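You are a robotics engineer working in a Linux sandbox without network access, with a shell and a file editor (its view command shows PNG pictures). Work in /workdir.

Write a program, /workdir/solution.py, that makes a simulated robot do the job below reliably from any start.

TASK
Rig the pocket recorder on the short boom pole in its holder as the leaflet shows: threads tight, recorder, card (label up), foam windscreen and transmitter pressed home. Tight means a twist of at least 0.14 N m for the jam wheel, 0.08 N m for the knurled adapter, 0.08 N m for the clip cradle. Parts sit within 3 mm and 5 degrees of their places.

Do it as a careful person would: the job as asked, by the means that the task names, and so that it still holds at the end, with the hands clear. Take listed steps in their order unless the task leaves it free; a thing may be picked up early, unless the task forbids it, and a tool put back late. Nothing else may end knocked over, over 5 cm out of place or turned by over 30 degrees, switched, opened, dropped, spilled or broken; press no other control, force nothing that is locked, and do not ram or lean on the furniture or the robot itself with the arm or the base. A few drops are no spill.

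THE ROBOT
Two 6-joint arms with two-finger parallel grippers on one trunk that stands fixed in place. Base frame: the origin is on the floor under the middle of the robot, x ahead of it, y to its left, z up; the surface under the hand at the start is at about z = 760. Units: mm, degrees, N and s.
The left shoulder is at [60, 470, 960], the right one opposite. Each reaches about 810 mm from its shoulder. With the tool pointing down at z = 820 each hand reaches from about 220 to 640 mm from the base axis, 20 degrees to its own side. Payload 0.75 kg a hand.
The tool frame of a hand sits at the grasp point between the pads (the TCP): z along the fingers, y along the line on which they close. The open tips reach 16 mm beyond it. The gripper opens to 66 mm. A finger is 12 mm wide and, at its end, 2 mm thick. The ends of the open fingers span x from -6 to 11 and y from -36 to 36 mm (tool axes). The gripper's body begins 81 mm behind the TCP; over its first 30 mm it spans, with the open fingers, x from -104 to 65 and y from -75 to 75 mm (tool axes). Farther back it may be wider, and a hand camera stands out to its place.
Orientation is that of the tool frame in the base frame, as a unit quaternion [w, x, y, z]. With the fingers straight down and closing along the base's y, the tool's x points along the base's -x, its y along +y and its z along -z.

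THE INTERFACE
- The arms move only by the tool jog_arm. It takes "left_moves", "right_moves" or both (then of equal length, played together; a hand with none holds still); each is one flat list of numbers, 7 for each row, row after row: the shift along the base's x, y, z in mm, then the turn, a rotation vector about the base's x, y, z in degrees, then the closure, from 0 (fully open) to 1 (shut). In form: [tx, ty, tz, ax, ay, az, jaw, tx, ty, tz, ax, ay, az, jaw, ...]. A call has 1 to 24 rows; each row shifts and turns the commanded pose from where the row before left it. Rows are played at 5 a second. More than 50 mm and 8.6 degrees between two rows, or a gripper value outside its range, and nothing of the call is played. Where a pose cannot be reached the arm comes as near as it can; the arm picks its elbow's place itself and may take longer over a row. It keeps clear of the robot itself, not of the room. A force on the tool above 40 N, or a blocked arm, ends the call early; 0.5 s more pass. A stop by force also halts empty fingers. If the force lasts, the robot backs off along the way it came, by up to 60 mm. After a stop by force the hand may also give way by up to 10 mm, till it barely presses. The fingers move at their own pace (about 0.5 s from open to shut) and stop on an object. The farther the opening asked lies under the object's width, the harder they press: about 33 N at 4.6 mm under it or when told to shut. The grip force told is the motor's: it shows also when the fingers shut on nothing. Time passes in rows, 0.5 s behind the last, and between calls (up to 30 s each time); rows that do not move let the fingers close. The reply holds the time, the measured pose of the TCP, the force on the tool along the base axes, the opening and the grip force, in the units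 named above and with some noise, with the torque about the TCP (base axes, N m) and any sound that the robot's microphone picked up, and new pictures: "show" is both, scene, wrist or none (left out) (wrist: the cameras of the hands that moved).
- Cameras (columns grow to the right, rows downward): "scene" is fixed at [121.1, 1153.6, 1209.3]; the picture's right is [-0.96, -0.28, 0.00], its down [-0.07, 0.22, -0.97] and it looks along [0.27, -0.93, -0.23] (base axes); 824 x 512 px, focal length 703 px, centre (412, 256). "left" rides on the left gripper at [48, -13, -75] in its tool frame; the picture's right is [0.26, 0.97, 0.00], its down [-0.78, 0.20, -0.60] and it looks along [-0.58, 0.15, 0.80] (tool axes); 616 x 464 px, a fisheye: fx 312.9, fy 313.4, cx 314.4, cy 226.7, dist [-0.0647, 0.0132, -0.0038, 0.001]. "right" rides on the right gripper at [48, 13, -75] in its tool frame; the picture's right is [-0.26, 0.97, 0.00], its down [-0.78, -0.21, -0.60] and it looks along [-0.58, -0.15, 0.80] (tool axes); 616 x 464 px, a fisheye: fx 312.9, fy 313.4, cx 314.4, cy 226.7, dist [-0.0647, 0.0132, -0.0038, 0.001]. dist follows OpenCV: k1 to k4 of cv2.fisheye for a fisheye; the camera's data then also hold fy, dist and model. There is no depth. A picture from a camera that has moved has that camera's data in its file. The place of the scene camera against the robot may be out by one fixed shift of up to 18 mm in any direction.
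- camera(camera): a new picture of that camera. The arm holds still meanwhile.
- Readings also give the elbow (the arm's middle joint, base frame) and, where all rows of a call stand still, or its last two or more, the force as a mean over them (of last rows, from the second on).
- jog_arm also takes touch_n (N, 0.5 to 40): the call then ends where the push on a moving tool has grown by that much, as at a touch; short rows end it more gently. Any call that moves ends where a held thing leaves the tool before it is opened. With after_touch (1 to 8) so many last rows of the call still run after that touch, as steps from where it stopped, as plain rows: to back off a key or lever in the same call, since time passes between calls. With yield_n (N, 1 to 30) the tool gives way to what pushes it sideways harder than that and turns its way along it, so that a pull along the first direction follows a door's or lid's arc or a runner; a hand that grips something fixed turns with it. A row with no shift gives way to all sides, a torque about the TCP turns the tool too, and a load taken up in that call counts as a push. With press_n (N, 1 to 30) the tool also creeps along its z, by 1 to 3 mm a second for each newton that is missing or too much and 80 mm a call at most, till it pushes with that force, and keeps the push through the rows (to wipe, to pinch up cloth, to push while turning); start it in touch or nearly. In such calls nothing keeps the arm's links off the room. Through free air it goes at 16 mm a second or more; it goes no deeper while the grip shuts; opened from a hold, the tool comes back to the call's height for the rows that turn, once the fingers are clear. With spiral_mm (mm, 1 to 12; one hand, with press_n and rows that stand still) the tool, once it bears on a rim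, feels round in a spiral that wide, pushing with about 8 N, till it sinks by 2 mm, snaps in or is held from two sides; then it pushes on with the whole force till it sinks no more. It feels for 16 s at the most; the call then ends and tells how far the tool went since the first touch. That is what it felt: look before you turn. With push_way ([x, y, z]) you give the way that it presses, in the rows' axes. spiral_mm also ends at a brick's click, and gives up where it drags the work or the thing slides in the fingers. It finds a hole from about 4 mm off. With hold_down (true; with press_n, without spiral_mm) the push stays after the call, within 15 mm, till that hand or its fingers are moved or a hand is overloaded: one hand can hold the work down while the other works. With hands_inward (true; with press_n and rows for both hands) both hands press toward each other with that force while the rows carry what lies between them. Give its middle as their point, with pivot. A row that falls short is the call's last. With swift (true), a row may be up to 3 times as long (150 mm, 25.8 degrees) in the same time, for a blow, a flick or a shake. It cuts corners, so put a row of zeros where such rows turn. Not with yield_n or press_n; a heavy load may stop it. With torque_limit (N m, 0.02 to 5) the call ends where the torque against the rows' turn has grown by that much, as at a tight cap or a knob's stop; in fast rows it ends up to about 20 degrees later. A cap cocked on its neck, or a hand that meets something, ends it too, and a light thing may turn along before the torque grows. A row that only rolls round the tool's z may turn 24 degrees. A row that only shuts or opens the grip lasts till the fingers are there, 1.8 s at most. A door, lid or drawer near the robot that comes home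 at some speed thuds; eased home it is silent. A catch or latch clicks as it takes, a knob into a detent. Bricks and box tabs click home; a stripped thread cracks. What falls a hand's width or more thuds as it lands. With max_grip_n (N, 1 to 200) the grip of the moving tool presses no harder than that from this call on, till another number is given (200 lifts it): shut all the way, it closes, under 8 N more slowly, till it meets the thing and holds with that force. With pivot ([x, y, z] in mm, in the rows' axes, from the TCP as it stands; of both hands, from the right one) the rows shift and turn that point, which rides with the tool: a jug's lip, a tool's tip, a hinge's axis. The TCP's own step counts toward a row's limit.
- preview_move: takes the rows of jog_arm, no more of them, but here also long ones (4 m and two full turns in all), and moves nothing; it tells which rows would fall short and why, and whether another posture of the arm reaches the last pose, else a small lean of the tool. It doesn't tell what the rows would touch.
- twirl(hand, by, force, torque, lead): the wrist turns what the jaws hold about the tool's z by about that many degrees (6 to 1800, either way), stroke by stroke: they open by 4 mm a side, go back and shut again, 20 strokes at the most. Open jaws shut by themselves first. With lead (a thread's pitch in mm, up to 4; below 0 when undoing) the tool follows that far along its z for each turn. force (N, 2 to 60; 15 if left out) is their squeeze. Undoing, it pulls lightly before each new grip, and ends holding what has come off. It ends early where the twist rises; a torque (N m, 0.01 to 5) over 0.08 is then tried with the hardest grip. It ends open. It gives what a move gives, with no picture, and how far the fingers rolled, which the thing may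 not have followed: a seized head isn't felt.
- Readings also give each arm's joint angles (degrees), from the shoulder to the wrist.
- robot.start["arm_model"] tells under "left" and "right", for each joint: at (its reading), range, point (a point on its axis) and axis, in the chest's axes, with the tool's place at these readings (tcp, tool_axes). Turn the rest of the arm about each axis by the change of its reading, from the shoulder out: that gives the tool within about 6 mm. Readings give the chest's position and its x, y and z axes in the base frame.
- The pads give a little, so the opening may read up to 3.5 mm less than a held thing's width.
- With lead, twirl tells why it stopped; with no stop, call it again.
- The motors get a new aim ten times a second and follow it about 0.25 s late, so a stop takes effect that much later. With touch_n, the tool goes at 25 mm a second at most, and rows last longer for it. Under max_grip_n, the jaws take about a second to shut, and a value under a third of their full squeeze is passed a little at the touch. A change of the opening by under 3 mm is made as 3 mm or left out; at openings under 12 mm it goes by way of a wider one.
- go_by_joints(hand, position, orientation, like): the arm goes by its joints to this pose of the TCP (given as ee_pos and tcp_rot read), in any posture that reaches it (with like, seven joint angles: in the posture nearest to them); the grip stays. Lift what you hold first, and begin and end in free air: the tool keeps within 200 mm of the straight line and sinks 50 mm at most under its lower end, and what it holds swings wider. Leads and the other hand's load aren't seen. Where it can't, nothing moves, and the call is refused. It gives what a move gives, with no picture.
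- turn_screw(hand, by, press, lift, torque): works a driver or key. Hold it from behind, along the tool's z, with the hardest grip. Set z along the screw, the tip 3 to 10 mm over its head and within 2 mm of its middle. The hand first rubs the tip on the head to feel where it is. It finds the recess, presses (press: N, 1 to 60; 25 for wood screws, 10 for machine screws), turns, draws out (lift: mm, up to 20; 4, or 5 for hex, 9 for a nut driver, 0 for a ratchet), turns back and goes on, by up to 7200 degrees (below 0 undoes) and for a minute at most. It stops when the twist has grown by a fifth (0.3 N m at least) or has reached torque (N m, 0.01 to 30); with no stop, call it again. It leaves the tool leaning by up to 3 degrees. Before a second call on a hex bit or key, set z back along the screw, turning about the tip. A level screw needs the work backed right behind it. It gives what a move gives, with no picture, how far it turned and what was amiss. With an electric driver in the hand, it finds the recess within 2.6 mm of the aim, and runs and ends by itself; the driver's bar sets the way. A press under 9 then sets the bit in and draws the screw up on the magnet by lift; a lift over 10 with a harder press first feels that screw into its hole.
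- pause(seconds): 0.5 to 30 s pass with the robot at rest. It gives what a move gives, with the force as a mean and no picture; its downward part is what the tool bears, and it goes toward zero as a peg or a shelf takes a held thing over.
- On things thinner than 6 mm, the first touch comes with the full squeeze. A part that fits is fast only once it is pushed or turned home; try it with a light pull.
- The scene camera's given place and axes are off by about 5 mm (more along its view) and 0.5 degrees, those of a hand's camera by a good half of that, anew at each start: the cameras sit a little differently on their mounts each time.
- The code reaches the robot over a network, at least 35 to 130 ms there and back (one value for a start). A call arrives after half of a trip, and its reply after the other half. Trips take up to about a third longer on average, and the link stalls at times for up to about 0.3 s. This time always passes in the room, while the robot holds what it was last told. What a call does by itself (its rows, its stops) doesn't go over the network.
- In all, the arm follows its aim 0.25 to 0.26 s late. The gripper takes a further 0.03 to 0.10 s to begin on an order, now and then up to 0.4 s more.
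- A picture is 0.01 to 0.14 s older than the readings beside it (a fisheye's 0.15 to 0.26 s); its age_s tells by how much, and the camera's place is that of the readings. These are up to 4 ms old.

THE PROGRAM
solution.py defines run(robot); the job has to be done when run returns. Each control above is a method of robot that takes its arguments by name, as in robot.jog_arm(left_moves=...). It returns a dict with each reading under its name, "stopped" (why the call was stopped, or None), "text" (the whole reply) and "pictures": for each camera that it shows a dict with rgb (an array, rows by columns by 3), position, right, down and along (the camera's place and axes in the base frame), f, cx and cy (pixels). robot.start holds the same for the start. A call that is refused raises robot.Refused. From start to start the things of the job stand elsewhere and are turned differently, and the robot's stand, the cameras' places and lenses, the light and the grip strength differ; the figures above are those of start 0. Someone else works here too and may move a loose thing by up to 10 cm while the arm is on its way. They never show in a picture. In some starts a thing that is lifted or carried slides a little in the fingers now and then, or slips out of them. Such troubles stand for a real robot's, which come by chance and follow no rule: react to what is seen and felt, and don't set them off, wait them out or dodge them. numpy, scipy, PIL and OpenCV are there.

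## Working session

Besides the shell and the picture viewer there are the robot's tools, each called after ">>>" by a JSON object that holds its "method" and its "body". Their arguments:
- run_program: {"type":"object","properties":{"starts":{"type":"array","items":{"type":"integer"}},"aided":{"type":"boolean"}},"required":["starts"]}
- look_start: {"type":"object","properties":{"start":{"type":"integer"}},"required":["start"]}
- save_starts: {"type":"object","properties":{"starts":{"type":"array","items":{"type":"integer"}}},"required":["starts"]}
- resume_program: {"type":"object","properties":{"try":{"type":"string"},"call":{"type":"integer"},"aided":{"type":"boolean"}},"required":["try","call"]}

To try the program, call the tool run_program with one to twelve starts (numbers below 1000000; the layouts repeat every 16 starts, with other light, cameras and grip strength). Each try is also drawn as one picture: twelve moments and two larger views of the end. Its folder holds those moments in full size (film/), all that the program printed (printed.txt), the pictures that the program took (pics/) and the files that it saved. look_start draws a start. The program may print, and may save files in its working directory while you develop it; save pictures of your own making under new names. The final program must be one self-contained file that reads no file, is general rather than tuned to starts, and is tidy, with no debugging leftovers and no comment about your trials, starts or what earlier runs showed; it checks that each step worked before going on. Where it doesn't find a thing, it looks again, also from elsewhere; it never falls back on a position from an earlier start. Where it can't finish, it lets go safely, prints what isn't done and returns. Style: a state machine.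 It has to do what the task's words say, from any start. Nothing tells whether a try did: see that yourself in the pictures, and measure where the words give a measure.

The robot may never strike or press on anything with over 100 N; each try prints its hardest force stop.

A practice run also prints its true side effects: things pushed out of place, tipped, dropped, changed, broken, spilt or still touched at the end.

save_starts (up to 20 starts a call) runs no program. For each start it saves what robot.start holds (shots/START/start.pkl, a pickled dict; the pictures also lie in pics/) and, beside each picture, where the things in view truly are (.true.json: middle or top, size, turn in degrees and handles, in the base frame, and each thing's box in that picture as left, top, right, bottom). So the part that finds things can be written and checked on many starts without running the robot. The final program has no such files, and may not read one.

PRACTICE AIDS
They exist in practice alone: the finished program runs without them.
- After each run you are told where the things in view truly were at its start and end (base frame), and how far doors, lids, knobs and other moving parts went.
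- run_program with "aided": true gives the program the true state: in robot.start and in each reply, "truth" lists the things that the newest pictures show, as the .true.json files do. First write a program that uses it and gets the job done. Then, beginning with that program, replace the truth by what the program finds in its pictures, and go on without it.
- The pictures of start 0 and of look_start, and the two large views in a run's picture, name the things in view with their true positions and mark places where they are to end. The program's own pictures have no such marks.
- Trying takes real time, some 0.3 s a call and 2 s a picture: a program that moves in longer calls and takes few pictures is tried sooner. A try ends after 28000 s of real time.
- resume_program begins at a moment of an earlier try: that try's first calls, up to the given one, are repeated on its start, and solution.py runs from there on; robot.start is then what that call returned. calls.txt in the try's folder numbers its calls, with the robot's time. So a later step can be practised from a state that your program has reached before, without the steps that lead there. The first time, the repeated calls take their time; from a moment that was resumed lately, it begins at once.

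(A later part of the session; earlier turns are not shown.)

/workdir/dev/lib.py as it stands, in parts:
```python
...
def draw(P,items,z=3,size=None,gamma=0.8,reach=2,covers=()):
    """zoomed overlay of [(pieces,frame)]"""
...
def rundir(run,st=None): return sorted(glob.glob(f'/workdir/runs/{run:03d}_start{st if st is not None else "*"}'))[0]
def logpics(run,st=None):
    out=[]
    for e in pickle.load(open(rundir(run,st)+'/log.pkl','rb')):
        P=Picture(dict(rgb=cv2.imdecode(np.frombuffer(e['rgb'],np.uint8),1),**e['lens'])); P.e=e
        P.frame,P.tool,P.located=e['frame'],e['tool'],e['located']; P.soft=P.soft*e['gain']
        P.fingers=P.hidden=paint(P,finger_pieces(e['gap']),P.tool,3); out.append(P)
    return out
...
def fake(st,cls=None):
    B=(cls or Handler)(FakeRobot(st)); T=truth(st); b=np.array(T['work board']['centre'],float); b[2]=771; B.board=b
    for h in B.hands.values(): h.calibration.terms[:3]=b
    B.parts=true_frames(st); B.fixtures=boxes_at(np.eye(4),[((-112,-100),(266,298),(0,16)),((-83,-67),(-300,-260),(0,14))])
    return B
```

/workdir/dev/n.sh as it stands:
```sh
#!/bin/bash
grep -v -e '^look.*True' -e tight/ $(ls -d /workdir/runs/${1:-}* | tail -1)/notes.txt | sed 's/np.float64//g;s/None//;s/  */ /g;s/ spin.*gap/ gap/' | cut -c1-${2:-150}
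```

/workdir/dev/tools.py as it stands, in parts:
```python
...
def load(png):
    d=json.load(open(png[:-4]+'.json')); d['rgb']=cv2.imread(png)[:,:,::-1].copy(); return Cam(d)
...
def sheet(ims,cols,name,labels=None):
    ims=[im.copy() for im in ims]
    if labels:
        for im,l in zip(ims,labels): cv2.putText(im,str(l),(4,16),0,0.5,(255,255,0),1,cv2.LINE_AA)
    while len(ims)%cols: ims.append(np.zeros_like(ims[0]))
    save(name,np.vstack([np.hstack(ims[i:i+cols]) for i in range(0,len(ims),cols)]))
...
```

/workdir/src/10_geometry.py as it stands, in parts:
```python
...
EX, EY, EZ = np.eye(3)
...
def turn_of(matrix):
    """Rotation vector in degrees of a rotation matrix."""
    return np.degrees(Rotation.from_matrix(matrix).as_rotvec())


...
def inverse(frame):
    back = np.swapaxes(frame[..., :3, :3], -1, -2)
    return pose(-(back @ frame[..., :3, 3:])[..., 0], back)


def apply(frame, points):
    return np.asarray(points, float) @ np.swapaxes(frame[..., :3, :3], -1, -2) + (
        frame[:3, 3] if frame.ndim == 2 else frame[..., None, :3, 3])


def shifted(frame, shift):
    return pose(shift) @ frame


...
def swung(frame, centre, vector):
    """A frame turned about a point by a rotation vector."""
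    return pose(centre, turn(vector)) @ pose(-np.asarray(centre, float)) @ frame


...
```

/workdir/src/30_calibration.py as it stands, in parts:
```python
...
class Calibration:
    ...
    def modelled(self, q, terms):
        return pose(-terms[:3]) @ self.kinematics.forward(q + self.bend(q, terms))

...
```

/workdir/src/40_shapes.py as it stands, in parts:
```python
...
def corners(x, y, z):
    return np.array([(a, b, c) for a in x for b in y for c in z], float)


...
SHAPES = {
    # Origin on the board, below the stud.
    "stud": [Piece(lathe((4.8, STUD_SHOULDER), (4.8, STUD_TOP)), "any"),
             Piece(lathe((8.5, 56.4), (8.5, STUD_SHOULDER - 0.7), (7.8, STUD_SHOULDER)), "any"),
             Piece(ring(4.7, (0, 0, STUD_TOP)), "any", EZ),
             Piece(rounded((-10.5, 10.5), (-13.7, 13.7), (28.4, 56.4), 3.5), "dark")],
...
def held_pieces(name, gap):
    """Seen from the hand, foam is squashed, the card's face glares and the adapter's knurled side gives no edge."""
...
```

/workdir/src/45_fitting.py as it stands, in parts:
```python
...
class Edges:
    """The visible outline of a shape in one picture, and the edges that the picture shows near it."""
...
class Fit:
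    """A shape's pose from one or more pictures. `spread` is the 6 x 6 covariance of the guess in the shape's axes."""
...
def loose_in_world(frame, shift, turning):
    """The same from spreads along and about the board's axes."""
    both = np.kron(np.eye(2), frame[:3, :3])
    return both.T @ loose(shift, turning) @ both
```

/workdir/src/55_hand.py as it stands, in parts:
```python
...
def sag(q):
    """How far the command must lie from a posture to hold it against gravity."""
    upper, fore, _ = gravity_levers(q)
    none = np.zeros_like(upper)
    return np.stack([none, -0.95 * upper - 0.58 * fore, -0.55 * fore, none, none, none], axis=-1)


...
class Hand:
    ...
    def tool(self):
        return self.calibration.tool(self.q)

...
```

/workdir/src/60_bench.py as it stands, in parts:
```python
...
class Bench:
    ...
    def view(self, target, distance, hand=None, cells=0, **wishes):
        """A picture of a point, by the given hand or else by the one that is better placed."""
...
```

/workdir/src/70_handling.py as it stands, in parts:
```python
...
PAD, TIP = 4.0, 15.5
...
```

```bash
cd /workdir/dev; ./n.sh 035_start10 130 | sed -n '/start the adapter/,/TROUBLE 351/p' | grep -v '^look' | head -64
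```

```text
CHECKPOINT 222 start the adapter t=372
stud [75.4 0. 0.1] 0.76
find adapter 35.0 (array([-103. , 2.1, 9.1]), 45, 90, 0.73)
plan adapter right grip [ 0. -0.7 -0.7] [ 0. -0.7 0.7] direct 
refit adapter [ 0.4 -0.3 -0.7 -0.5 -1.2 0.1] 0.74 1.0
take adapter [ 1.8 0.2 -0.3 0.2 -0.2 0.1] [ 0.2 -0.2 2.7]
inspect adapter [-0.6 -5.2 -1.7 0.1 -1.2 -0. ] 0.3 0.79 [0.4 0.8 0.9 2.1 1.1 1.5] 15.7
inspect adapter [-0. -0.1 -0.3 0.5 0. 0. ] 0.34 0.8 [0.2 0.5 0.6 1.3 0.6 0.7] 15.7
over c 249 part [ 75.7 -0.4 104.1] tilt 0.5 yaw 90.1 F [-1.5 -2.2 1. ] gap 15.7
inspect adapter [-0.1 0.1 0. -0.1 -0. -0. ] 0.3 0.8 [0.2 0.5 0.6 1.3 0.6 0.7] 15.7
plunged c 252 part [75.7 0.3 98.9] tilt 0.5 yaw 90.1 F [-1.9 -2.3 1.4] gap 15.7
inspect adapter [-0.1 0. 0.1 -0.2 -0.1 0. ] 0.32 0.8 [0.2 0.5 0.6 1.2 0.6 0.7] 15.7
plunged c 255 part [76.3 -0.7 99.7] tilt 0.5 yaw 89.7 F [ 0.5 0.2 -1.3] gap 15.7
turned c 256 part [ 75.8 -0.4 101.2] tilt 0.4 yaw 29.9 F [-5.9 -9. 0.2] gap 15.7
inspect adapter [ 0. -0. 0. 0.2 0. -0. ] 0.29 0.8 [0.2 0.5 0.6 1.2 0.6 0.7] 15.7
pulled c 259 part [ 75.6 -1.3 106.5] tilt 0.4 yaw 29.8 F [ 1.6 0.5 -3.1] gap 15.7
inspect adapter [-0.1 -0.1 -0.1 0.5 -0. -0. ] 0.33 0.81 [0.2 0.5 0.6 1.3 0.6 0.7] 15.7
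over c 265 part [ 74.7 -0.3 105. ] tilt 0.4 yaw 89.9 F [ 0.2 1.3 -1.3] gap 15.7
inspect adapter [ 0.1 0.1 0.1 0. 0.1 -0. ] 0.31 0.8 [0.2 0.5 0.6 1.2 0.6 0.7] 15.7
plunged c 268 part [75.2 0.8 98.3] tilt 0.5 yaw 90.5 F [-0.5 -1. 1.6] gap 15.7
turned c 269 part [ 75. 2.4 101.1] tilt 0.3 yaw 30.6 F [-5.2 -8.6 1.3] gap 15.7
inspect adapter [ 0.1 -0.7 0.2 0.9 0.1 -0. ] 0.29 0.85 [0.2 0.5 0.7 1.5 0.6 0.7] 15.7
pulled c 272 part [ 75.7 1.8 107.4] tilt 1.4 yaw 31.0 F [ 0.8 -1.5 -4. ] gap 15.7
inspect adapter [ 0.1 -0.3 0.6 0.2 0. -0. ] 0.27 0.84 [0.2 0.5 0.6 1.4 0.6 0.7] 15.7
over c 283 part [ 76. 1.7 104.4] tilt 0.1 yaw 90.2 F [ 0.3 0.1 -1.5] gap 15.7
inspect adapter [-0. 0.1 0.3 -0.3 -0. 0. ] 0.26 0.84 [0.2 0.5 0.7 1.5 0.6 0.7] 15.7
plunged c 286 part [ 76.9 3.7 101.1] tilt 0.7 yaw 90.4 F [-0.9 -1.1 1.8] gap 15.7
inspect adapter [-0. -0. 0.4 -0.3 -0. 0. ] 0.25 0.85 [0.2 0.5 0.6 1.5 0.6 0.7] 15.7
plunged c 289 part [ 76.6 2.6 101.1] tilt 0.8 yaw 90.1 F [ 3.1 4.3 -2.8] gap 15.7
inspect adapter [-0. -0.1 0.5 -0.6 0. 0. ] 0.27 0.85 [0.2 0.5 0.6 1.3 0.6 0.7] 15.7
plunged c 292 part [ 77.1 1.9 101.9] tilt 1.5 yaw 89.9 F [ 2.3 3.5 -3.7] gap 15.7
inspect adapter [ 0.1 -0.1 0.2 -0.2 0.1 0. ] 0.3 0.85 [0.2 0.5 0.6 1.2 0.6 0.7] 15.7
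over c 300 part [ 74.2 -0.9 105.6] tilt 0.6 yaw 90.1 F [-0.9 -0.5 -0.6] gap 15.7
inspect adapter [-0.1 0.1 0.3 -0.5 -0.1 0. ] 0.29 0.84 [0.2 0.5 0.6 1.2 0.6 0.7] 15.7
plunged c 303 part [ 76.5 -0.8 101.7] tilt 0.1 yaw 90.1 F [-0.9 -3.3 2.9] gap 15.7
inspect adapter [-0. -0. 0. -0.5 -0. 0. ] 0.34 0.84 [0.2 0.5 0.6 1.2 0.6 0.7] 15.7
plunged c 306 part [76.5 -0. 99.9] tilt 0.6 yaw 89.8 F [ 3.5 4.4 -3. ] gap 15.7
turned c 307 part [ 78.3 -0.1 100. ] tilt 0.1 yaw 30.3 F [-3.8 -8.6 0.8] gap 15.7
inspect adapter [-0.2 -0. -0.1 -0.4 -0.2 0. ] 0.3 0.84 [0.2 0.5 0.6 1.3 0.6 0.7] 15.7
pulled c 310 part [ 78.8 -0.1 105.5] tilt 0.5 yaw 30.3 F [ 0.1 0.4 -3.4] gap 15.7
inspect adapter [ 0. -0.3 -0.1 0.3 -0. -0. ] 0.34 0.85 [0.2 0.5 0.6 1.3 0.6 0.7] 15.7
over c 321 part [ 72.6 -3.5 104.3] tilt 0.8 yaw 89.8 F [ 3.2 4.1 -0.3] gap 15.7
inspect adapter [ 0. 0.1 -0.3 -0.6 0. 0. ] 0.27 0.84 [0.2 0.5 0.6 1.3 0.6 0.7] 15.7
plunged c 324 part [ 75. -3.8 101.5] tilt 0.5 yaw 90.1 F [-0.4 -2.1 5.1] gap 15.7
inspect adapter [ 0. 0.1 -0.6 0.2 0. -0. ] 0.34 0.83 [0.2 0.5 0.6 1.3 0.6 0.7] 15.7
plunged c 327 part [ 74.2 -5.9 100.3] tilt 0.5 yaw 89.5 F [ 2.7 1.4 -1.9] gap 15.7
turned c 328 part [70.1 -3.7 99.2] tilt 0.6 yaw 30.7 F [-5.1 -5.6 1.6] gap 15.7
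inspect adapter [ 0.1 -0.1 -0.5 0.5 0.1 0. ] 0.33 0.84 [0.2 0.5 0.6 1.3 0.6 0.7] 15.7
pulled c 331 part [ 68.9 -3.6 105.6] tilt 1.6 yaw 30.8 F [ 5.7 8. -2.3] gap 15.7
inspect adapter [-0.1 -0.1 -0.5 0.8 -0. -0. ] 0.32 0.84 [0.2 0.5 0.6 1.3 0.6 0.7] 15.7
over c 342 part [ 77.6 -0.5 104.4] tilt 0.9 yaw 90.1 F [-0.4 0. -0.9] gap 15.7
inspect adapter [-0.1 0. -0.1 -0.6 -0. 0. ] 0.36 0.85 [0.2 0.5 0.6 1.2 0.6 0.7] 15.7
plunged c 345 part [77.4 -1.9 97.8] tilt 1.2 yaw 89.3 F [-2.1 -3.7 0.1] gap 15.7
turned c 346 part [ 78.1 -1. 101.6] tilt 0.4 yaw 29.7 F [-5.4 -8.3 0.2] gap 15.7
inspect adapter [ 0.1 -0.1 -0.1 0.1 0.1 0. ] 0.33 0.84 [0.2 0.5 0.6 1.2 0.6 0.7] 15.7
pulled c 349 part [ 78.5 -0.9 108.5] tilt 0.7 yaw 29.5 F [ 3.7 6.2 -2.5] gap 15.7
TROUBLE 351 start the adapter the adapter did not catch its thread
CHECKPOINT 352 start the adapter t=554
stud [75.2 0.3 -0.1] 0.67
inspect adapter [ 0.1 -0.3 0.4 0.2 0.1 -0. ] 0.34 0.86 [0.2 0.5 0.6 1.2 0.6 0.7] 15.7
over c 366 part [ 74.9 0.1 103.9] tilt 0.5 yaw 89.8 F [ 0.9 0.2 -1.9] gap 15.7
inspect adapter [-0.1 0.1 0.3 -0.3 -0.1 -0. ] 0.33 0.86 [0.2 0.5 0.6 1.3 0.6 0.7] 15.7
plunged c 369 part [ 76.1 0.2 101.3] tilt 0.4 yaw 89.6 F [ 0.6 -0.8 2.9] gap 15.7
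inspect adapter [-0. 0. 0.2 -0.5 -0.1 0. ] 0.28 0.86 [0.2 0.5 0.6 1.3 0.6 0.7] 15.7
```

```bash
cd /workdir/dev; ./n.sh 035_start10 130 | sed -n '/CHECKPOINT.*start the cradle/,/TROUBLE 732/p' | grep -v '^look' | head -50; echo; ./n.sh 035_start3 130 | sed -n '/CHECKPOINT.*start the cradle/,/TROUBLE 465/p' | grep -v '^look' | head -50
```

```text
CHECKPOINT 646 start the cradle t=999
stud [74.9 0.2 0.1] 0.54
find cradle 35.0 (array([-26.1, 348.6, 2.4]), 3, 22, 0.7)
plan cradle left grip [ 0. -0.3 -0.9] [-0. 0.9 -0.3] relay (array([-71.7, 204.7, 3.5]), 22, 20)
refit cradle [-0.1 1.1 0.1 1. -0.4 0.3] 0.81 0.82
take cradle [0.2 0.6 0.6 0.1 0.1 0. ] [-0.5 -0.3 2.5]
inspect cradle [-0.3 -1.8 1.6 -1.3 0.3 -0. ] 0.85 0.66 [0.1 0.1 0.2 0.4 0.3 0.1] 57.7
inspect cradle [ 0. 0.2 -0.1 -0.2 0.2 -0. ] 0.85 0.66 [0.1 0.1 0.2 0.3 0.2 0.1] 57.7
find cradle 35.0 (array([-70.5, 207.1, 2.6]), 21, 21, 0.78)
plan cradle right grip [ 0. 0. -1.] [-0. 1. 0.] direct 
refit cradle [-0.1 0.3 0.8 0.5 0.5 0. ] 0.84 0.87
take cradle [-0.6 -0.2 0.3 0. -0.3 -0.3] [-3.8 -5.9 1.7]
inspect cradle [-0.4 -6.8 -7.6 -1.7 -0.9 1.6] 0.46 0.81 [0.2 0.5 1.2 1.6 0.5 0.2] 57.7
inspect cradle [-0.5 -0.7 -0. -0.8 -0.7 0.4] 0.43 0.82 [0.1 0.2 0.3 0.7 0.4 0.2] 57.7
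over c 705 part [ 76.7 1.4 125.1] tilt 2.6 yaw -180.0 F [-4.5 0.7 11. ] gap 57.7
inspect cradle [ 1.3 1.8 13.6 5.2 1.9 -2.5] 0.35 0.68 [0.2 0.2 0.2 0.6 0.7 0.2] 57.7
plunged c 708 part [ 80.3 -8.9 121.8] tilt 9.7 yaw 176.4 F [0.2 2.8 4.6] gap 57.7
inspect cradle [ 0.4 1. 0. 0.4 0.4 -0.6] 0.29 0.68 [0.2 0.2 0.4 0.8 0.5 0.2] 57.7
plunged c 711 part [ 80.6 -4.6 117.6] tilt 6.0 yaw 178.2 F [5.9 7.8 7.4] gap 57.7
turned c 712 part [ 87.1 -11.2 111.9] tilt 1.4 yaw 119.4 F [7.1 6.6 5.5] gap 57.7
inspect cradle [ 0.1 0.5 0.3 1.4 0.3 -0. ] 0.31 0.67 [0.2 0.3 0.4 0.8 0.5 0.2] 57.7
pulled c 715 part [ 92.3 -22.2 113.2] tilt 3.3 yaw 118.1 F [ 0.6 0.3 -0.8] gap 57.7
 TRUE clip cradle [448.0, -184.0, 805.0] 129.0 57
CHECKPOINT 719 tighten the cradle t=1123
height cradle [ 77.1 -2.1 118.3] 109.6 0.1
height cradle [ 78.2 -0.7 117.8] 111.8 0.1
TROUBLE 732 tighten the cradle the cradle was not seen on the stud
CHECKPOINT 737 start the cradle t=1166
stud [74.9 -0. 0. ] 0.52
find cradle 35.0 
find cradle 200.0 (array([153. , -37.7, -7.8]), 41, 21, (0.11))
find cradle 1000.0 (array([163.9, -58.4, -12.3]), 38, 2, (0.18))
find cradle 1000.0 (array([-162.2, -12.3, -7.7]), -156, 21, (0.2))
 call 848 jog_arm ["right hand out of reach, approached as far as the arm can: row 19 (row 19: the arm would meet the robot's body
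TROUBLE 849 start the cradle the right arm was stopped: 
 TRUE clip cradle [448.0, -184.0, 805.0] 129.0 57
CHECKPOINT 854 start the cradle t=1372
stud [74.9 -0. 0.4] 0.45
Traceback (most recent call last):
 File "solution.py", line 2336, in run
 experiment(Counted(robot))
 ~~~~~~~~~~^^^^^^^^^^^^^^^^
 File "solution.py", line 2315, in experiment
 _run(robot)
 ~~~~^^^^^^^
 File "solution.py", line 2248, in run
 stuck = work(rigger, "find the parts")
 File "solution.py", line 2232, in work
 action(rigger, *arguments)
 ~~~~~~^^^^^^^^^^^^^^^^^^^^

CHECKPOINT 381 start the cradle t=624
stud [74.5 -0.1 0.2] 0.55
find cradle 35.0 (array([-48.1, 351.7, 2.7]), -140, 20, (0.66))
plan cradle left grip [ 0. -0.3 -0.9] [ 0. -0.9 0.3] relay (array([-49.7, 165.7, 3.5]), -65, 20)
refit cradle [ 0.6 0.2 -0.7 1.6 -1.3 0.1] 0.71 1.0
take cradle [ 1.5 -0.5 0.5 0. -0.2 -0.2] [0.7 0. 2.6]
inspect cradle [-0.7 -0.2 0.2 -0.7 0.4 0.5] 0.68 0.84 [0.1 0.1 0.1 0.2 0.3 0.1] 57.8
inspect cradle [ 0.5 -1.3 -1.2 -2.6 -0.1 -0.7] 0.61 0.86 [0.1 0.1 0.2 0.3 0.4 0.1] 57.8
find cradle 35.0 (array([-49.7, 164.2, 2.7]), -65, 20, 0.74)
plan cradle right grip [ 0. -0.3 -1. ] [-0. 1. -0.3] direct 
refit cradle [ 0.3 0.5 0.7 0.6 -0.9 0.1] 0.77 0.86
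take cradle [-0.1 0.2 0.7 -0.4 0.5 -0.2] [ 2.3 4.5 -0.5]
inspect cradle [-1.4 -8.7 3.1 -1.1 -1.3 2.2] 0.39 0.73 [0.2 0.7 1.4 1.9 0.4 0.2] 57.4
inspect cradle [ 0.3 1.3 -0.7 0.9 0.3 -0.2] 0.44 0.72 [0.1 0.3 0.5 0.8 0.3 0.2] 57.4
over c 441 part [ 72.1 7.8 129.5] tilt 0.7 yaw -179.4 F [ 7. 14.6 10.4] gap 57.8
inspect cradle [ 0. -2. -11.5 -1.4 0.3 0.3] 0.47 0.79 [0.1 0.2 0.4 0.7 0.4 0.2] 57.8
plunged c 444 part [ 72. 13.3 109.5] tilt 0.6 yaw -179.3 F [-1.8 12.9 16.3] gap 57.8
turned c 445 part [ 74.7 11.6 111.6] tilt 4.2 yaw 119.3 F [-1.6 6.4 9. ] gap 57.8
inspect cradle [ 0.2 -7.7 -3.8 -11.2 1.1 -1.6] 0.52 0.81 [0.2 0.2 0.3 0.6 0.5 0.2] 57.8
pulled c 448 part [ 80.5 15.7 108.7] tilt 12.6 yaw 117.0 F [ 8.8 13.4 6. ] gap 57.8
 TRUE clip cradle [564.0, -161.0, 795.0] 50.0 170
CHECKPOINT 452 tighten the cradle t=746
height cradle [ 74.1 9.3 114. ] 117.5 0.08
height cradle [ 73.3 8.3 117.6] 113.0 0.09
TROUBLE 465 tighten the cradle the cradle was not seen on the stud
CHECKPOINT 470 start the cradle t=790
stud [74.5 -0.3 0.3] 0.5
find cradle 35.0 
find cradle 200.0 (array([162. , -16. , -6.9]), -129, 20, (0.27))
find cradle 1000.0 (array([164. , -16.8, -7.6]), -135, 21, (0.29))
find cradle 1000.0 (array([152.4, -12.8, 0.1]), -123, 2, (0.26))
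find cradle 1000.0 (array([160.9, -18.4, -7.7]), -129, 20, (0.26))
TROUBLE 589 start the cradle the cradle was not found
 TRUE clip cradle [564.0, -161.0, 795.0] 50.0 170
CHECKPOINT 594 start the cradle t=1009
stud [74.4 -0.3 0. ] 0.51
Traceback (most recent call last):
 File "solution.py", line 2336, in run
 experiment(Counted(robot))
 ~~~~~~~~~~^^^^^^^^^^^^^^^^
 File "solution.py", line 2315, in experiment
 _run(robot)
 ~~~~^^^^^^^
 File "solution.py", line 2248, in run
 stuck = work(rigger, "find the parts")
 File "solution.py", line 2232, in work
 action(rigger, *arguments)
 ~~~~~~^^^^^^^^^^^^^^^^^^^^
 File "solution.py", line 1847, in start_thread
 self.measure_stud(below)
```

```bash
cd /workdir/dev; cat >> lib.py <<'E'
def held(run,st,name):
    L=logpics(run,st); return [(i,P,L[i+1].e['seat'] if i+1<len(L) else P.e['seat']) for i,P in enumerate(L) if P.e['load']==name]
def show(ims,cols=4,labels=None): sheet(ims,cols,'/workdir/pics/a.png',labels)
E
cat > t20.py <<'E'
from lib import *
ims=[];lab=[]
H=held(35,10,'adapter')
for i,P,after in (H[0],H[1]):
    ims.append(draw(P,[(SHAPES['adapter'],P.tool@P.e['seat'])],size=380)); lab.append(P.e['call'])
H=held(35,10,'cradle')
for i,P,after in (H[2],):
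    ims.append(draw(P,[(SHAPES['cradle'],P.tool@P.e['seat'])],size=380)); lab.append(P.e['call'])
    ims.append(draw(P,[(SHAPES['cradle'],P.tool@after)],size=380)); lab.append(P.e['call'])
H=held(35,3,'cradle')
for i,P,after in (H[2],):
    ims.append(draw(P,[(SHAPES['cradle'],P.tool@P.e['seat'])],size=380)); lab.append(P.e['call'])
    ims.append(draw(P,[(SHAPES['cradle'],P.tool@after)],size=380)); lab.append(P.e['call'])
show(ims,3,lab)
E
python t20.py
```

```text
(no output)
```

View /workdir/pics/a.png

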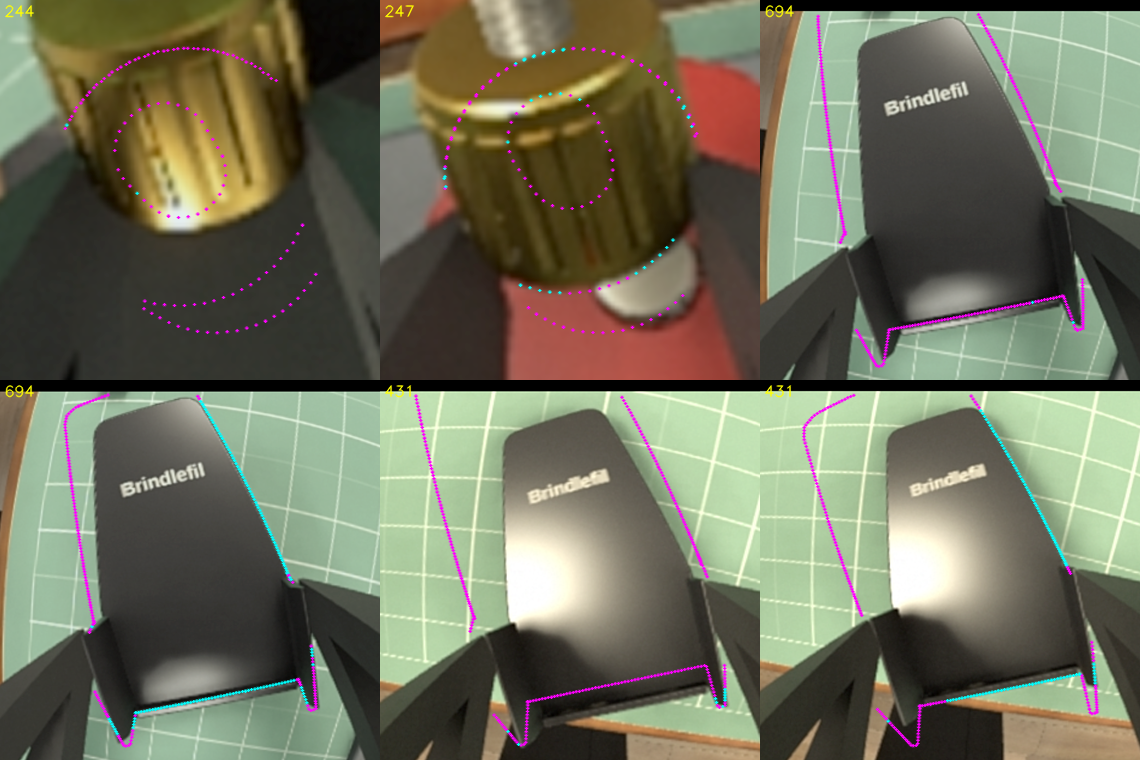

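```bash
cd /workdir/dev; cat > t21.py <<'E'
from lib import *
def search_in_grip(picture, pieces, seat):
    seats = [shifted(swung(seat, (PAD, 0.0, 10.0), angle * EY), (x, 0.0, z))
             for x, z, angle in corners(np.arange(-12, 13, 4), np.arange(-8, 17, 4), np.arange(-60, 61, 12))]
    views = [Edges(picture, pieces, picture.tool @ s, 8) for s in seats]
    scores = [view.strength.sum() / (view.count + 30.0) if view.count else 0.0 for view in views]
    fits = [Fit([picture], pieces, picture.tool @ seats[i], loose_in_world(seats[i], (3.0, 0.6, 3.0), (1.5, 8.0, 1.5)), (12, 8, 5, 3, 2, 2)) for i in np.argsort(scores)[-12:]]
    return sorted(fits, key=lambda fit: -fit.quality)
def slip(a,b):
    D=b@inverse(a); p=np.array([PAD,0,10.]); return np.r_[apply(D,p)-p,turn_of(D[:3,:3])]
if __name__=='__main__':
  ims=[];lab=[]
  for st,name,ks in ((10,'adapter',(0,1,2)),(10,'cradle',(2,3)),(3,'cradle',(2,3))):
    H=held(35,st,name); seat=H[ks[0]][1].e['seat']
    for k in ks:
        P=H[k][1]; t=time.time(); F=search_in_grip(P,held_pieces(name,P.e['gap']),seat)
        print(name,P.e['call'],round(time.time()-t,1),[(slip(seat,inverse(P.tool)@f.frame).round().astype(int).tolist(),round(f.quality,2),round(f.seen,2)) for f in F[:12:4]])
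        ims.append(draw(P,[(SHAPES[name],F[0].frame)],size=300)); lab.append(P.e['call'])
  show(ims,4,lab)
E
python t21.py
```

```text
adapter 244 0.8 [([8, 0, 4, 0, -35, 1], 0.53, 1.0), ([9, 1, 1, 1, -21, 2], 0.38, 1.0), ([13, 1, 6, 1, 23, 1], 0.28, 0.95)]
adapter 247 0.8 [([9, 1, 2, 0, -39, 0], 0.54, 1.0), ([6, 0, 10, 0, -35, 0], 0.46, 1.0), ([2, 1, 4, 1, -4, 1], 0.33, 0.8)]
adapter 252 1.0 [([9, 1, 1, 0, -42, 1], 0.56, 1.0), ([8, 0, 6, 1, -37, 1], 0.52, 1.0), ([6, 0, 11, 0, -32, -1], 0.42, 1.0)]
cradle 694 2.8 [([-7, 1, 10, 0, -14, 0], 0.74, 0.88), ([-7, 1, 10, 0, -15, 0], 0.73, 0.88), ([-6, 1, 12, 1, -14, 0], 0.67, 0.88)]
cradle 698 2.6 [([-6, 0, 14, 0, -17, 0], 0.73, 0.89), ([-6, 0, 14, 0, -17, 0], 0.72, 0.9), ([-6, 0, 14, 0, -17, 0], 0.72, 0.9)]
cradle 431 2.5 [([-8, 0, 15, -1, -37, -1], 0.66, 0.88), ([-8, 0, 15, -1, -37, -1], 0.66, 0.88), ([-8, 0, 15, -1, -37, -1], 0.65, 0.88)]
cradle 434 2.5 [([-7, 0, 15, 0, -31, 0], 0.67, 0.89), ([-7, 0, 15, 0, -31, 0], 0.67, 0.89), ([-7, 0, 15, 0, -31, 0], 0.66, 0.89)]
```

View /workdir/pics/a.png

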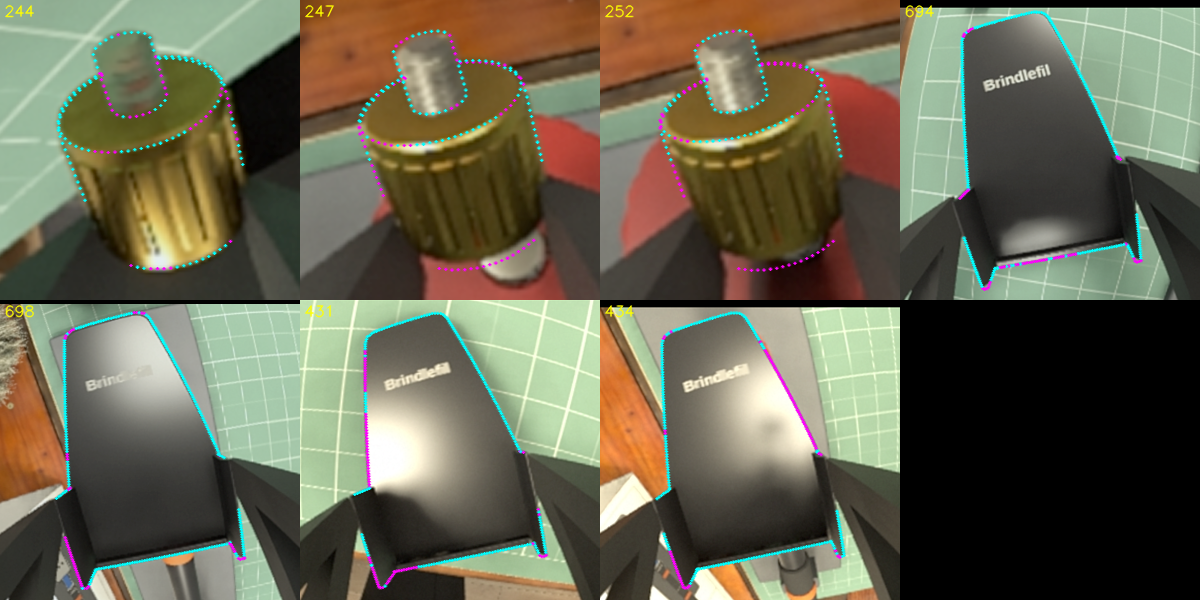

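```bash
cd /workdir/dev; ./n.sh 035_start0 150 | sed -n '/tighten the wheel/,/TROUBLE 617/p' | grep -v -e '^look' -e ^inspect -e '^find' -e ^refit | cut -c1-140 | head -90
```

```text
CHECKPOINT 90 tighten the wheel t=147
height wheel [75.3 0.1 92.1] 57.4 0.74
sweep wheel right 12 lean 25
friction [0.07 0.07 0.07 0.02 0.03 0.03]
stroke 111 1290 [-2 -7] 45.5 
stroke 118 1200 [-3 0] 45.6 
stroke 125 1110 [-3 5] 45.4 
stroke 132 1020 [-14 7] 45.4 
stroke 142 930 [-10 -3] 45.4 
stroke 154 840 [-4 2] 45.3 
stroke 164 750 [-2 -6] 45.4 
stroke 171 660 [-12 2] 45.4 
stroke 177 570 [4 2] 45.3 
stroke 184 480 [-6 6] 45.3 
stroke 190 390 [-15 7] 45.3 
stroke 196 300 [-11 -15] 45.3 
stroke 203 210 [-2 -2] 45.4 
stroke 210 120 [-5 3] 45.4 
stroke 226 30 [ -7 -13 -3 -2 -6 -10 2 -1 0 2 3 4] 45.3 
stroke 238 -15 [-10 3 15 19 21 30] 46.2 
height wheel [75.7 0.2 85.5] -0.0 0.69
 TRUE jam wheel [538.0, -100.0, 861.0] 106.0 0
CHECKPOINT 248 start the adapter t=401
stud [75.3 0.2 0.3] 0.64
plan adapter right grip [ 0. -0.9 0.5] [ 0. -0.5 -0.9] relay (array([ -36. , -101.9, 9.1]), 22, 90)
take adapter [-0.5 0.1 -0.1 0.2 0.1 0. ] [-4.7 -8.4 2.2]
plan adapter right grip [-0. -0.6 -0.8] [-0. -0.8 0.6] direct 
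take adapter [ 0.9 0.3 -0.3 -0.1 -0. 0.2] [ 1.1 -0.8 1.6]
over c 305 part [ 74.9 0.4 104.4] tilt 0.5 yaw 120.0 F [ 0.2 0.1 -1. ] gap 16.6
plunged c 308 part [ 75.3 0.1 100.2] tilt 0.6 yaw 120.1 F [-2.8 -3.9 5.1] gap 16.6
plunged c 311 part [ 75.1 -0. 100.6] tilt 0.8 yaw 120.3 F [ 1.8 1.3 -3.2] gap 16.6
turned c 312 part [ 74.8 0.4 100.3] tilt 0.5 yaw 59.9 F [-7.2 -9.2 2.1] gap 16.5
pulled c 315 part [ 74.9 0.3 100.4] tilt 1.2 yaw 60.1 F [ 3.4 0.6 -6.6] gap 16.6
 TRUE knurled adapter [538.0, -100.0, 882.0] 155.0 0
CHECKPOINT 319 tighten the adapter t=518
height adapter [75.3 0. 99.9] 61.5 0.43
sweep adapter right 12 lean 25
friction [0.06 0.05 0.05 0.07 0.04 0.06]
stroke 341 930 [-6 -2] 17.0 
stroke 349 840 [-4 -5] 17.0 
stroke 358 750 [-7 2] 17.0 
stroke 364 660 [-11 -4] 17.0 
stroke 370 570 [-2 -6] 16.9 
stroke 376 480 [-7 -1] 16.9 
stroke 382 390 [-5 3] 16.9 
stroke 388 300 [-2 -6] 16.9 
stroke 394 210 [-4 -8] 16.8 
stroke 400 120 [-4 -6] 16.8 
stroke 416 30 [ -6 -10 -4 -3 -6 -4 -7 0 5 3 -1 -2] 16.7 
stroke 434 -53 [-6 0 -2 0 10 6 10 11 19 22 19] 17.1 
height adapter [75.4 0.2 94.6] -1.0 0.39
 TRUE knurled adapter [538.0, -100.0, 878.0] -158.0 0
CHECKPOINT 444 start the cradle t=714
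stud [74.8 0.1 0.4] 0.52
plan cradle left grip [ 0. 0.3 -0.9] [-0. -0.9 -0.3] relay (array([-85.8, -69.2, 3.5]), -169, 20)
take cradle [ 1.1 0.2 -0.4 0. -0.7 -0.6] [ 0.9 -0.4 -0.8]
plan cradle right grip [ 0. -0.6 -0.8] [-0. 0.8 -0.6] direct 
take cradle [-0.1 1.4 0.1 0.3 0.5 -0.2] [-0.1 0.1 -1.1]
over c 508 part [ 72.6 -0.6 119.8] tilt 0.1 yaw 179.8 F [-1.9 -2.2 -1.2] gap 57.7
plunged c 511 part [ 74.8 0.2 117.8] tilt 0.7 yaw -179.8 F [-1.9 0. 1.3] gap 57.7
plunged c 514 part [ 74.6 0. 117.6] tilt 0.9 yaw 180.0 F [ 2.2 1.6 -1.4] gap 57.7
turned c 515 part [ 75.9 0.5 117.4] tilt 1.0 yaw 120.6 F [-2.5 -2.5 -0.4] gap 57.7
pulled c 518 part [ 75.3 0.3 117.9] tilt 0.2 yaw 120.3 F [10.8 9.9 -7.1] gap 57.7
 TRUE clip cradle [540.0, -99.0, 907.0] 121.0 0
CHECKPOINT 522 tighten the cradle t=842
height cradle [ 75.6 0.5 117.8] 121.1 0.49
crank right lean 35 top 116.83375530592953
crank 541 64 1.9 2.0 [ 40.6 13.4 140.8] [ 6. 8.6 -0.3]
crank 542 62 1.0 4.5 [ 41.4 12.8 141.6] [-1.8 1.5 3.9]
crank 543 61 2.6 7.0 [ 42. 10.9 141.4] [4.7 9.2 1.7]
crank 544 58 3.3 9.5 [ 41.2 8.1 140.7] [3.7 8.7 1.8]
crank 545 55 2.4 12.0 [ 40. 6.1 139.7] [3.3 8.6 2.6]
crank 546 53 2.4 14.5 [ 39.1 4.2 139.2] [2.4 7.6 3.6]
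height cradle [ 75.5 -0.3 116.8] 0.1 0.47
TROUBLE 555 tighten the cradle the cradle is not at its stop
 TRUE clip cradle [538.0, -103.0, 907.0] 0.0 0
CHECKPOINT 560 tighten the cradle t=896
height cradle [ 74.9 -0.3 116.8] -0.1 0.45
crank right lean 35 top 115.81922134056452
crank 603 -305 1.0 2.0 [ 41.1 7.2 142.2] [6. 8. 1.8]
crank 604 -306 -0.4 4.5 [ 41.7 7.6 141.6] [-1.5 3.1 5.4]
crank 605 -306 0.0 7.0 [ 41.5 7.5 141. ] [-7. -1.8 3.6]
crank 606 -306 0.5 9.5 [ 41.5 7.2 138.9] [-2. 4.6 6.2]
crank 607 -306 3.0 12.0 [ 40.1 4.8 137.4] [-0.7 5. 3.6]
crank 608 -309 3.3 14.5 [ 38.1 2.3 136.8] [1.3 8.4 3.6]
height cradle [ 75.3 -0.2 116. ] -4.6 0.42
TROUBLE 617 tighten the cradle the cradle is not at its stop
```

```bash
cd /workdir/dev; cat > t20.py <<'E'
from lib import *
R=pickle.load(open(rundir(35,0)+'/reads.pkl','rb'))
S=pickle.load(open(rundir(35,0)+'/state_555.pkl','rb')) if os.path.exists(rundir(35,0)+'/state_555.pkl') else pickle.load(open(rundir(35,0)+'/state_560.pkl','rb'))
B=fake(0,Rigger); h=B.hands['right']; h.calibration.__dict__.update(S['hands']['right']['cal']); st=S['parts']['stud'][:3,3]
tip=np.array([PAD,0,TIP-3])
np.set_printoptions(precision=1)
for r in R:
    if 530<=r['call']<=547 or 596<=r['call']<=604:
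        a=apply(h.calibration.modelled(r['q'],h.calibration.terms),tip)-st; b=apply(h.calibration.modelled(r['aim']-sag(r['q']),h.calibration.terms),tip)-st
        print(r['call'],r['q'],r['aim']-r['q']-sag(r['q']),a,b-a,r['force'])
print(h.calibration.modelled(R[0]['q']*0+[r for r in R if r['call']==541][0]['q'],h.calibration.terms)[:3,:3])
E
python t20.py; ./n.sh 035_start0 150 | sed -n '/TROUBLE 617/,$p' | grep -e ^crank -e TRUE -e ^height | tail -32
```

```text
530 [ 44.6  31.8  70.8 -11.5  45.1  15.7] [-0.2 -0.8  0.5 -0.2 -0.1  0.2] [-23.2  42.6 170.1] [ 0.9 -3.4  5. ] [ 7.   6.9 -0.7]
532 [ 44.6  31.8  72.5 -11.9  43.2  16.2] [-0.   0.   0.4 -0.2 -0.1  0.1] [-24.1  42.  162.2] [-0.6 -1.4 -2.4] [4.3 3.4 0.6]
533 [ 44.6  32.5  74.2 -12.7  40.8  17.1] [-0.   1.1  0.4 -0.2 -0.4  0.3] [-24.4  41.4 148. ] [ -0.7  -1.2 -13.2] [0.8 0.8 1.9]
534 [ 43.3  34.8  70.3 -11.3  41.9  15.3] [-0.4  0.7 -0.2 -0.6 -0.   0.4] [ -8.3  41.1 147.3] [ 4.  -4.  -5.8] [-5.7 -4.9  0.3]
535 [ 42.6  37.3  66.  -10.2  43.6  13.4] [-0.7  0.7 -0.3 -0.5  0.1  0.3] [  4.6  44.1 146.7] [ 6.1 -6.5 -5.7] [-7.2 -5.3  0.2]
536 [41.2 39.3 62.3 -9.  45.  11.4] [-0.6  0.8 -0.2 -0.3  0.   0.1] [ 19.9  40.  147.4] [ 4.6 -5.5 -7. ] [-6.2 -4.3 -0.7]
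537 [39.7 40.7 59.9 -7.4 45.8  8.7] [-0.6  0.7 -0.2 -0.3  0.2  0.1] [ 33.1  33.2 146.4] [ 4.8 -6.3 -6.6] [-7.8 -5.2  0.3]
538 [38.4 41.  59.8 -6.1 45.4  6.8] [-0.7  0.5  0.8 -0.3  0.2 -0.3] [ 41.2  25.  144.4] [  1.9 -10.1 -11.9] [-0.4  1.   2.7]
539 [37.7 40.7 60.6 -5.  45.1  4.9] [-1.  -1.1  1.1 -0.5 -0.2  0.1] [ 41.9  19.4 141.8] [  5.1 -12.2   5.2] [ 6.3  7.7 -0.1]
540 [37.4 40.3 61.4 -4.8 45.1  4.3] [-1.2 -1.1  1.2 -0.3 -0.5  0. ] [ 41.4  15.8 141.2] [  6.1 -12.5   5.7] [6.7 7.7 0.3]
541 [37.3 39.8 62.3 -4.6 44.4  3.8] [-1.2 -1.   0.8 -0.3 -0.1  0.1] [ 40.9  14.  140.9] [  6.8 -13.2   5.9] [ 6.   8.6 -0.3]
542 [37.3 40.2 61.3 -5.1 45.6  4.4] [-1.1  0.6  0.7 -0.8 -0.2  0.4] [ 41.7  13.4 141.7] [  5.8 -13.2 -11.7] [-1.8  1.5  3.9]
543 [37.2 40.1 61.5 -5.1 45.5  4.3] [-1.7 -0.6  0.8 -0.8 -0.2  0.4] [ 42.3  11.5 141.5] [ 10.6 -18.8   1.8] [4.7 9.2 1.7]
544 [37.  39.7 62.4 -5.  45.2  4.3] [-2.1 -0.3  0.4 -0.8  0.2  0.1] [ 41.5   8.8 140.8] [ 12.8 -22.1   0.6] [3.7 8.7 1.8]
545 [36.8 39.5 62.7 -4.7 45.5  3.7] [-2.3 -0.4  0.7 -0.9 -0.   0.3] [ 40.3   6.8 139.9] [ 13.9 -25.   -0.6] [3.3 8.6 2.6]
546 [36.7 39.3 63.  -4.4 45.8  3.9] [-2.5 -0.4  1.  -1.1 -0.2 -0.1] [ 39.4   4.9 139.4] [ 14.3 -26.9  -2.2] [2.4 7.6 3.6]
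547 [36.7 39.3 62.9 -3.8 45.8  3.4] [ 0.   0.   0.  -0.6  0.   0.5] [ 38.6   6.  139.6] [ 0.7 -1.1 -0.3] [-2.1 -0.3 -1.1]
596 [ 41.6  38.9  63.4 -10.4  44.7  12.9] [-0.5  0.3  0.5  0.6 -0.5 -0.5] [ 16.9  39.3 145.2] [ 1.9 -3.9 -6.8] [-7.5 -4.8  0.8]
597 [39.8 40.6 60.5 -8.4 45.6  9.5] [-0.6  0.5 -0.   0.5 -0.1 -0.3] [ 32.3  31.7 143.9] [ 3.3 -4.4 -6.1] [-8.7 -6.  -0.5]
598 [38.3 40.6 60.4 -6.5 45.8  6.6] [-0.7 -0.6  0.9  0.1 -0.7 -0.1] [ 39.6  20.9 142.9] [ 3.7 -6.5  2.3] [-1.2  1.4  0.1]
599 [37.7 40.4 61.3 -5.6 45.   5.1] [-1.2 -1.1  1.4  0.3 -0.7 -0.4] [ 41.2  16.9 140.9] [  5.4 -12.4   4. ] [5.4 7.4 0.5]
600 [37.5 40.1 61.8 -5.3 45.   4.8] [-1.3 -1.2  1.7  0.3 -1.1 -0.6] [ 41.   14.2 140.7] [  5.8 -12.9   4. ] [6.7 8.4 1.1]
601 [37.2 39.4 63.2 -5.4 44.1  4.7] [-1.3 -0.9  0.8  0.6 -0.4 -0.9] [ 40.5  11.  140.1] [  6.3 -11.7   4.6] [6.4 7.5 0.1]
602 [36.9 38.9 63.9 -5.  43.6  3.9] [-1.2 -0.7  0.8  0.4 -0.3 -0.4] [ 40.9   8.1 142.1] [  5.7 -11.3   2.6] [5.6 7.9 0.4]
603 [36.9 38.7 64.2 -4.9 43.5  3.9] [-1.4 -0.9  1.2  0.5 -0.5 -0.8] [ 40.6   7.2 142.2] [  5.6 -13.    2.5] [6.  8.  1.8]
604 [37.  39.2 63.2 -5.2 44.5  4.2] [-1.3  0.8  0.7 -0.2 -0.2 -0.2] [ 41.2   7.6 141.6] [  6.2 -14.1 -13.7] [-1.5  3.1  5.4]
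[[-0.7 -0.5  0.5]
 [-0.4  0.9  0.3]
 [-0.6  0.  -0.8]]
 TRUE clip cradle [538.0, -103.0, 906.0] -5.0 0
height cradle [ 75.4 -0.9 115.6] -4.7 0.44
crank right lean 35 top 114.61428219055327
crank 661 -300 2.2 2.0 [ 39.5 10. 138.4] [5.3 7.6 1.4]
crank 662 -302 0.5 4.5 [ 39.9 9.6 138.2] [-9.6 -2.9 1.9]
crank 663 -303 0.1 7.0 [ 40.4 9.7 137.3] [-2.1 4.2 5.5]
crank 664 -303 2.8 9.5 [ 39. 7.4 134.6] [-5.4 1.1 3.5]
crank 665 -305 1.9 12.0 [ 38.1 5.8 133.1] [-0.4 6.1 4. ]
crank 666 -307 2.7 14.5 [ 36.7 3.8 133.1] [2.3 9.2 1.6]
height cradle [ 75.6 -0.9 114. ] -2.5 0.47
 TRUE clip cradle [538.0, -103.0, 904.0] -2.0 0
height cradle [ 75.3 -1.1 114.6] -2.3 0.46
crank right lean 35 top 113.62836278645348
crank 717 -298 1.2 2.0 [ 41.1 12.9 136.6] [ 5.4 8.8 -0.2]
crank 718 -299 0.4 4.5 [ 42.1 12.9 135.7] [0. 3.3 4.5]
crank 719 -299 3.8 7.0 [ 42.4 9.9 136.1] [0.6 5.2 1.8]
crank 720 -303 1.4 9.5 [ 41.7 8.6 136.1] [2. 6.7 1.6]
crank 721 -304 3.6 12.0 [ 40.3 5.7 135.2] [1.2 8.8 3.8]
crank 722 -308 2.1 14.5 [ 39.2 4. 134.7] [-0.1 7.3 2.3]
height cradle [ 76.4 -1.1 112.5] -2.6 0.49
 TRUE clip cradle [538.0, -103.0, 903.0] -3.0 0
height cradle [ 75.4 -1.1 113.3] -2.7 0.45
crank right lean 35 top 112.25782015038976
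crank 769 -203 2.6 2.0 [-23.3 53.4 137.5] [-15.6 -8.8 -0.1]
crank 770 -205 -0.1 4.5 [-23.3 53.1 137.6] [-7.6 2.2 -0.9]
crank 771 -205 -0.6 7.0 [-23.4 52. 137.7] [-12. 1.7 -1.1]
crank 772 -204 -0.6 9.5 [-23.5 50.7 137.8] [-15.6 1.3 0. ]
crank 773 -204 -0.0 12.0 [-23.3 50.2 137.8] [-17.3 3.6 -0.4]
crank 775 -204 -0.6 14.5 [-24. 50.5 138.2] [-0.1 -0.7 0.2]
height cradle [ 76.7 0.1 112.2] 165.7 0.53
```

```bash
cd /workdir/dev; ./n.sh 035_start8 150 | grep -e ^stock -e '^plan' -e 'TROUBLE' | cut -c1-120| head -24;  ./n.sh 035_start8 150 | sed -n '/set on the foam/,$p' | grep -v -e '^look' | cut -c1-140 | head -40
```

```text
stock wheel (array([-101.4, 69.5, 0.5]), 0.9)
stock transmitter (array([ -61.6, -160.6, 8.2]), 0.82)
stock cradle (array([-53.5, 197.4, 2.6]), 0.76)
stock recorder (array([ 36.8, -201.9, -0.2]), 0.7)
stock foam (array([ 97. , -301.2, 20.1]), 0.57)
stock adapter (array([ -5.8, -12.8, 9.2]), 0.73)
stock card (array([ -75.8, -281.1, 3.1]), 0.5)
plan wheel left grip [-0.1 0. -1. ] [ 1. -0.3 -0.1] direct 
plan adapter left grip [-0. -0.6 -0.8] [-0. -0.8 0.6] relay (array([-65.5, 113.5, 0. ]), 142, 0)
plan adapter left grip [-0. -0.2 -1. ] [ 0. 1. -0.2] direct 
TROUBLE 261 start the adapter the adapter is no longer where it was
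plan adapter left grip [ 0.1 0.2 -1. ] [-0.5 -0.9 -0.2] direct 
plan cradle left grip [ 0. -0.1 -1. ] [-0. 1. -0.1] direct 
plan recorder right grip [ 0. 0.1 -1. ] [-0. -1. -0.1] relay (array([-89.6, -69. , 0. ]), -51, 0)
plan recorder left grip [ 0. 0.3 -0.9] [-0. 0.9 0.3] direct 
plan card right grip [-0.3 0. -1. ] [-1. -0. 0.3] direct 
plan foam right grip [ 0. -1. 0.1] [0. 0.1 1. ] relay (array([ -13.9, -199.7, 21.3]), -75, 90)
TROUBLE 921 set on the foam the foam was not found
TROUBLE 1026 set on the foam the foam was not found
TROUBLE 1053 set on the foam the front of the foam was not seen
plan foam right grip [ 0. -0.8 -0.6] [-0. 0.6 -0.8] direct 
TROUBLE 1071 set on the foam the foam is no longer where it was
TROUBLE 1225 set on the foam the foam was not found
CHECKPOINT 773 set on the foam t=1177
find foam 35.0 (array([ 96.7, -301.4, 20.9]), -90, 91, 0.58)
front 62.865105 52.179382
front 29.216146 51.318745
plan foam right grip [ 0. -1. 0.1] [0. 0.1 1. ] relay (array([ -13.9, -199.7, 21.3]), -75, 90)
refit foam [ 0.1 -0.4 1.7 1.1 -0.2 0. ] 0.83 1.0
take foam [ 1.5 0.1 0.2 0.3 -0.6 -0. ] [-0.6 0.4 -0.4]
inspect foam [ 0.1 -0.5 -0.7 1. -0.1 -0.8] 0.84 0.71 [0.1 0.3 0.1 0.7 0.3 0.4] 38.5
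inspect foam [-0.1 -0.1 0. -0.4 0.1 -0.3] 0.87 0.71 [0.1 0.3 0.1 0.7 0.3 0.4] 38.5
find foam 35.0 (array([ -7.6, -259.8, 21.4]), 171, 90, 0.12)
find foam 200.0 (array([ 149.9, -283. , 21.6]), -139, 90, 0.12)
find foam 1000.0 (array([ 2.3, 436.9, 10.4]), 90, 89, (0.2))
find foam 1000.0 (array([-182.1, -331.8, 10.7]), -179, 90, 0.26)
find foam 1000.0 (array([-160.1, -404.9, 21.8]), -173, 90, (0.14))
TROUBLE 921 set on the foam the foam was not found
 TRUE foam windscreen [440.0, -1.0, 794.0] -36.0 180
CHECKPOINT 926 set on the foam t=1439
find foam 1000.0 (array([ 41.2, -80.9, 19.9]), -33, 93, 0.32)
find foam 35.0 (array([ 41. , -80.6, 22. ]), -35, 90, 0.29)
find foam 200.0 (array([ 41.1, -80.5, 22.1]), -35, 90, 0.33)
find foam 35.0 (array([ 14.7, -117.9, 21. ]), 145, 89, 0.25)
find foam 200.0 (array([ 14.8, -117.6, 21. ]), 144, 90, 0.27)
find foam 1000.0 (array([ 41.8, -80.7, 20.6]), -36, 91, 0.39)
TROUBLE 1026 set on the foam the foam was not found
 TRUE foam windscreen [440.0, -1.0, 794.0] -36.0 180
CHECKPOINT 1031 set on the foam t=1624
find foam 35.0 (array([ 41.1, -80. , 22.1]), -35, 90, 0.32)
front 77.80972 84.41395
front 85.33052 69.30132
front 72.57179 68.84937
front 74.49924 70.53908
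TROUBLE 1053 set on the foam the front of the foam was not seen
 TRUE foam windscreen [440.0, -1.0, 794.0] -36.0 180
CHECKPOINT 1058 set on the foam t=1673
find foam 35.0 (array([ 41.9, -80.8, 21.2]), -36, 90, 0.32)
front 90.061295 123.26642
plan foam right grip [ 0. -0.8 -0.6] [-0. 0.6 -0.8] direct 
refit foam [-2.4 -0.9 1.3 1.4 4.9 0.3] 0.25 1.0
TROUBLE 1071 set on the foam the foam is no longer where it was
 TRUE foam windscreen [440.0, -1.0, 794.0] -36.0 180
```

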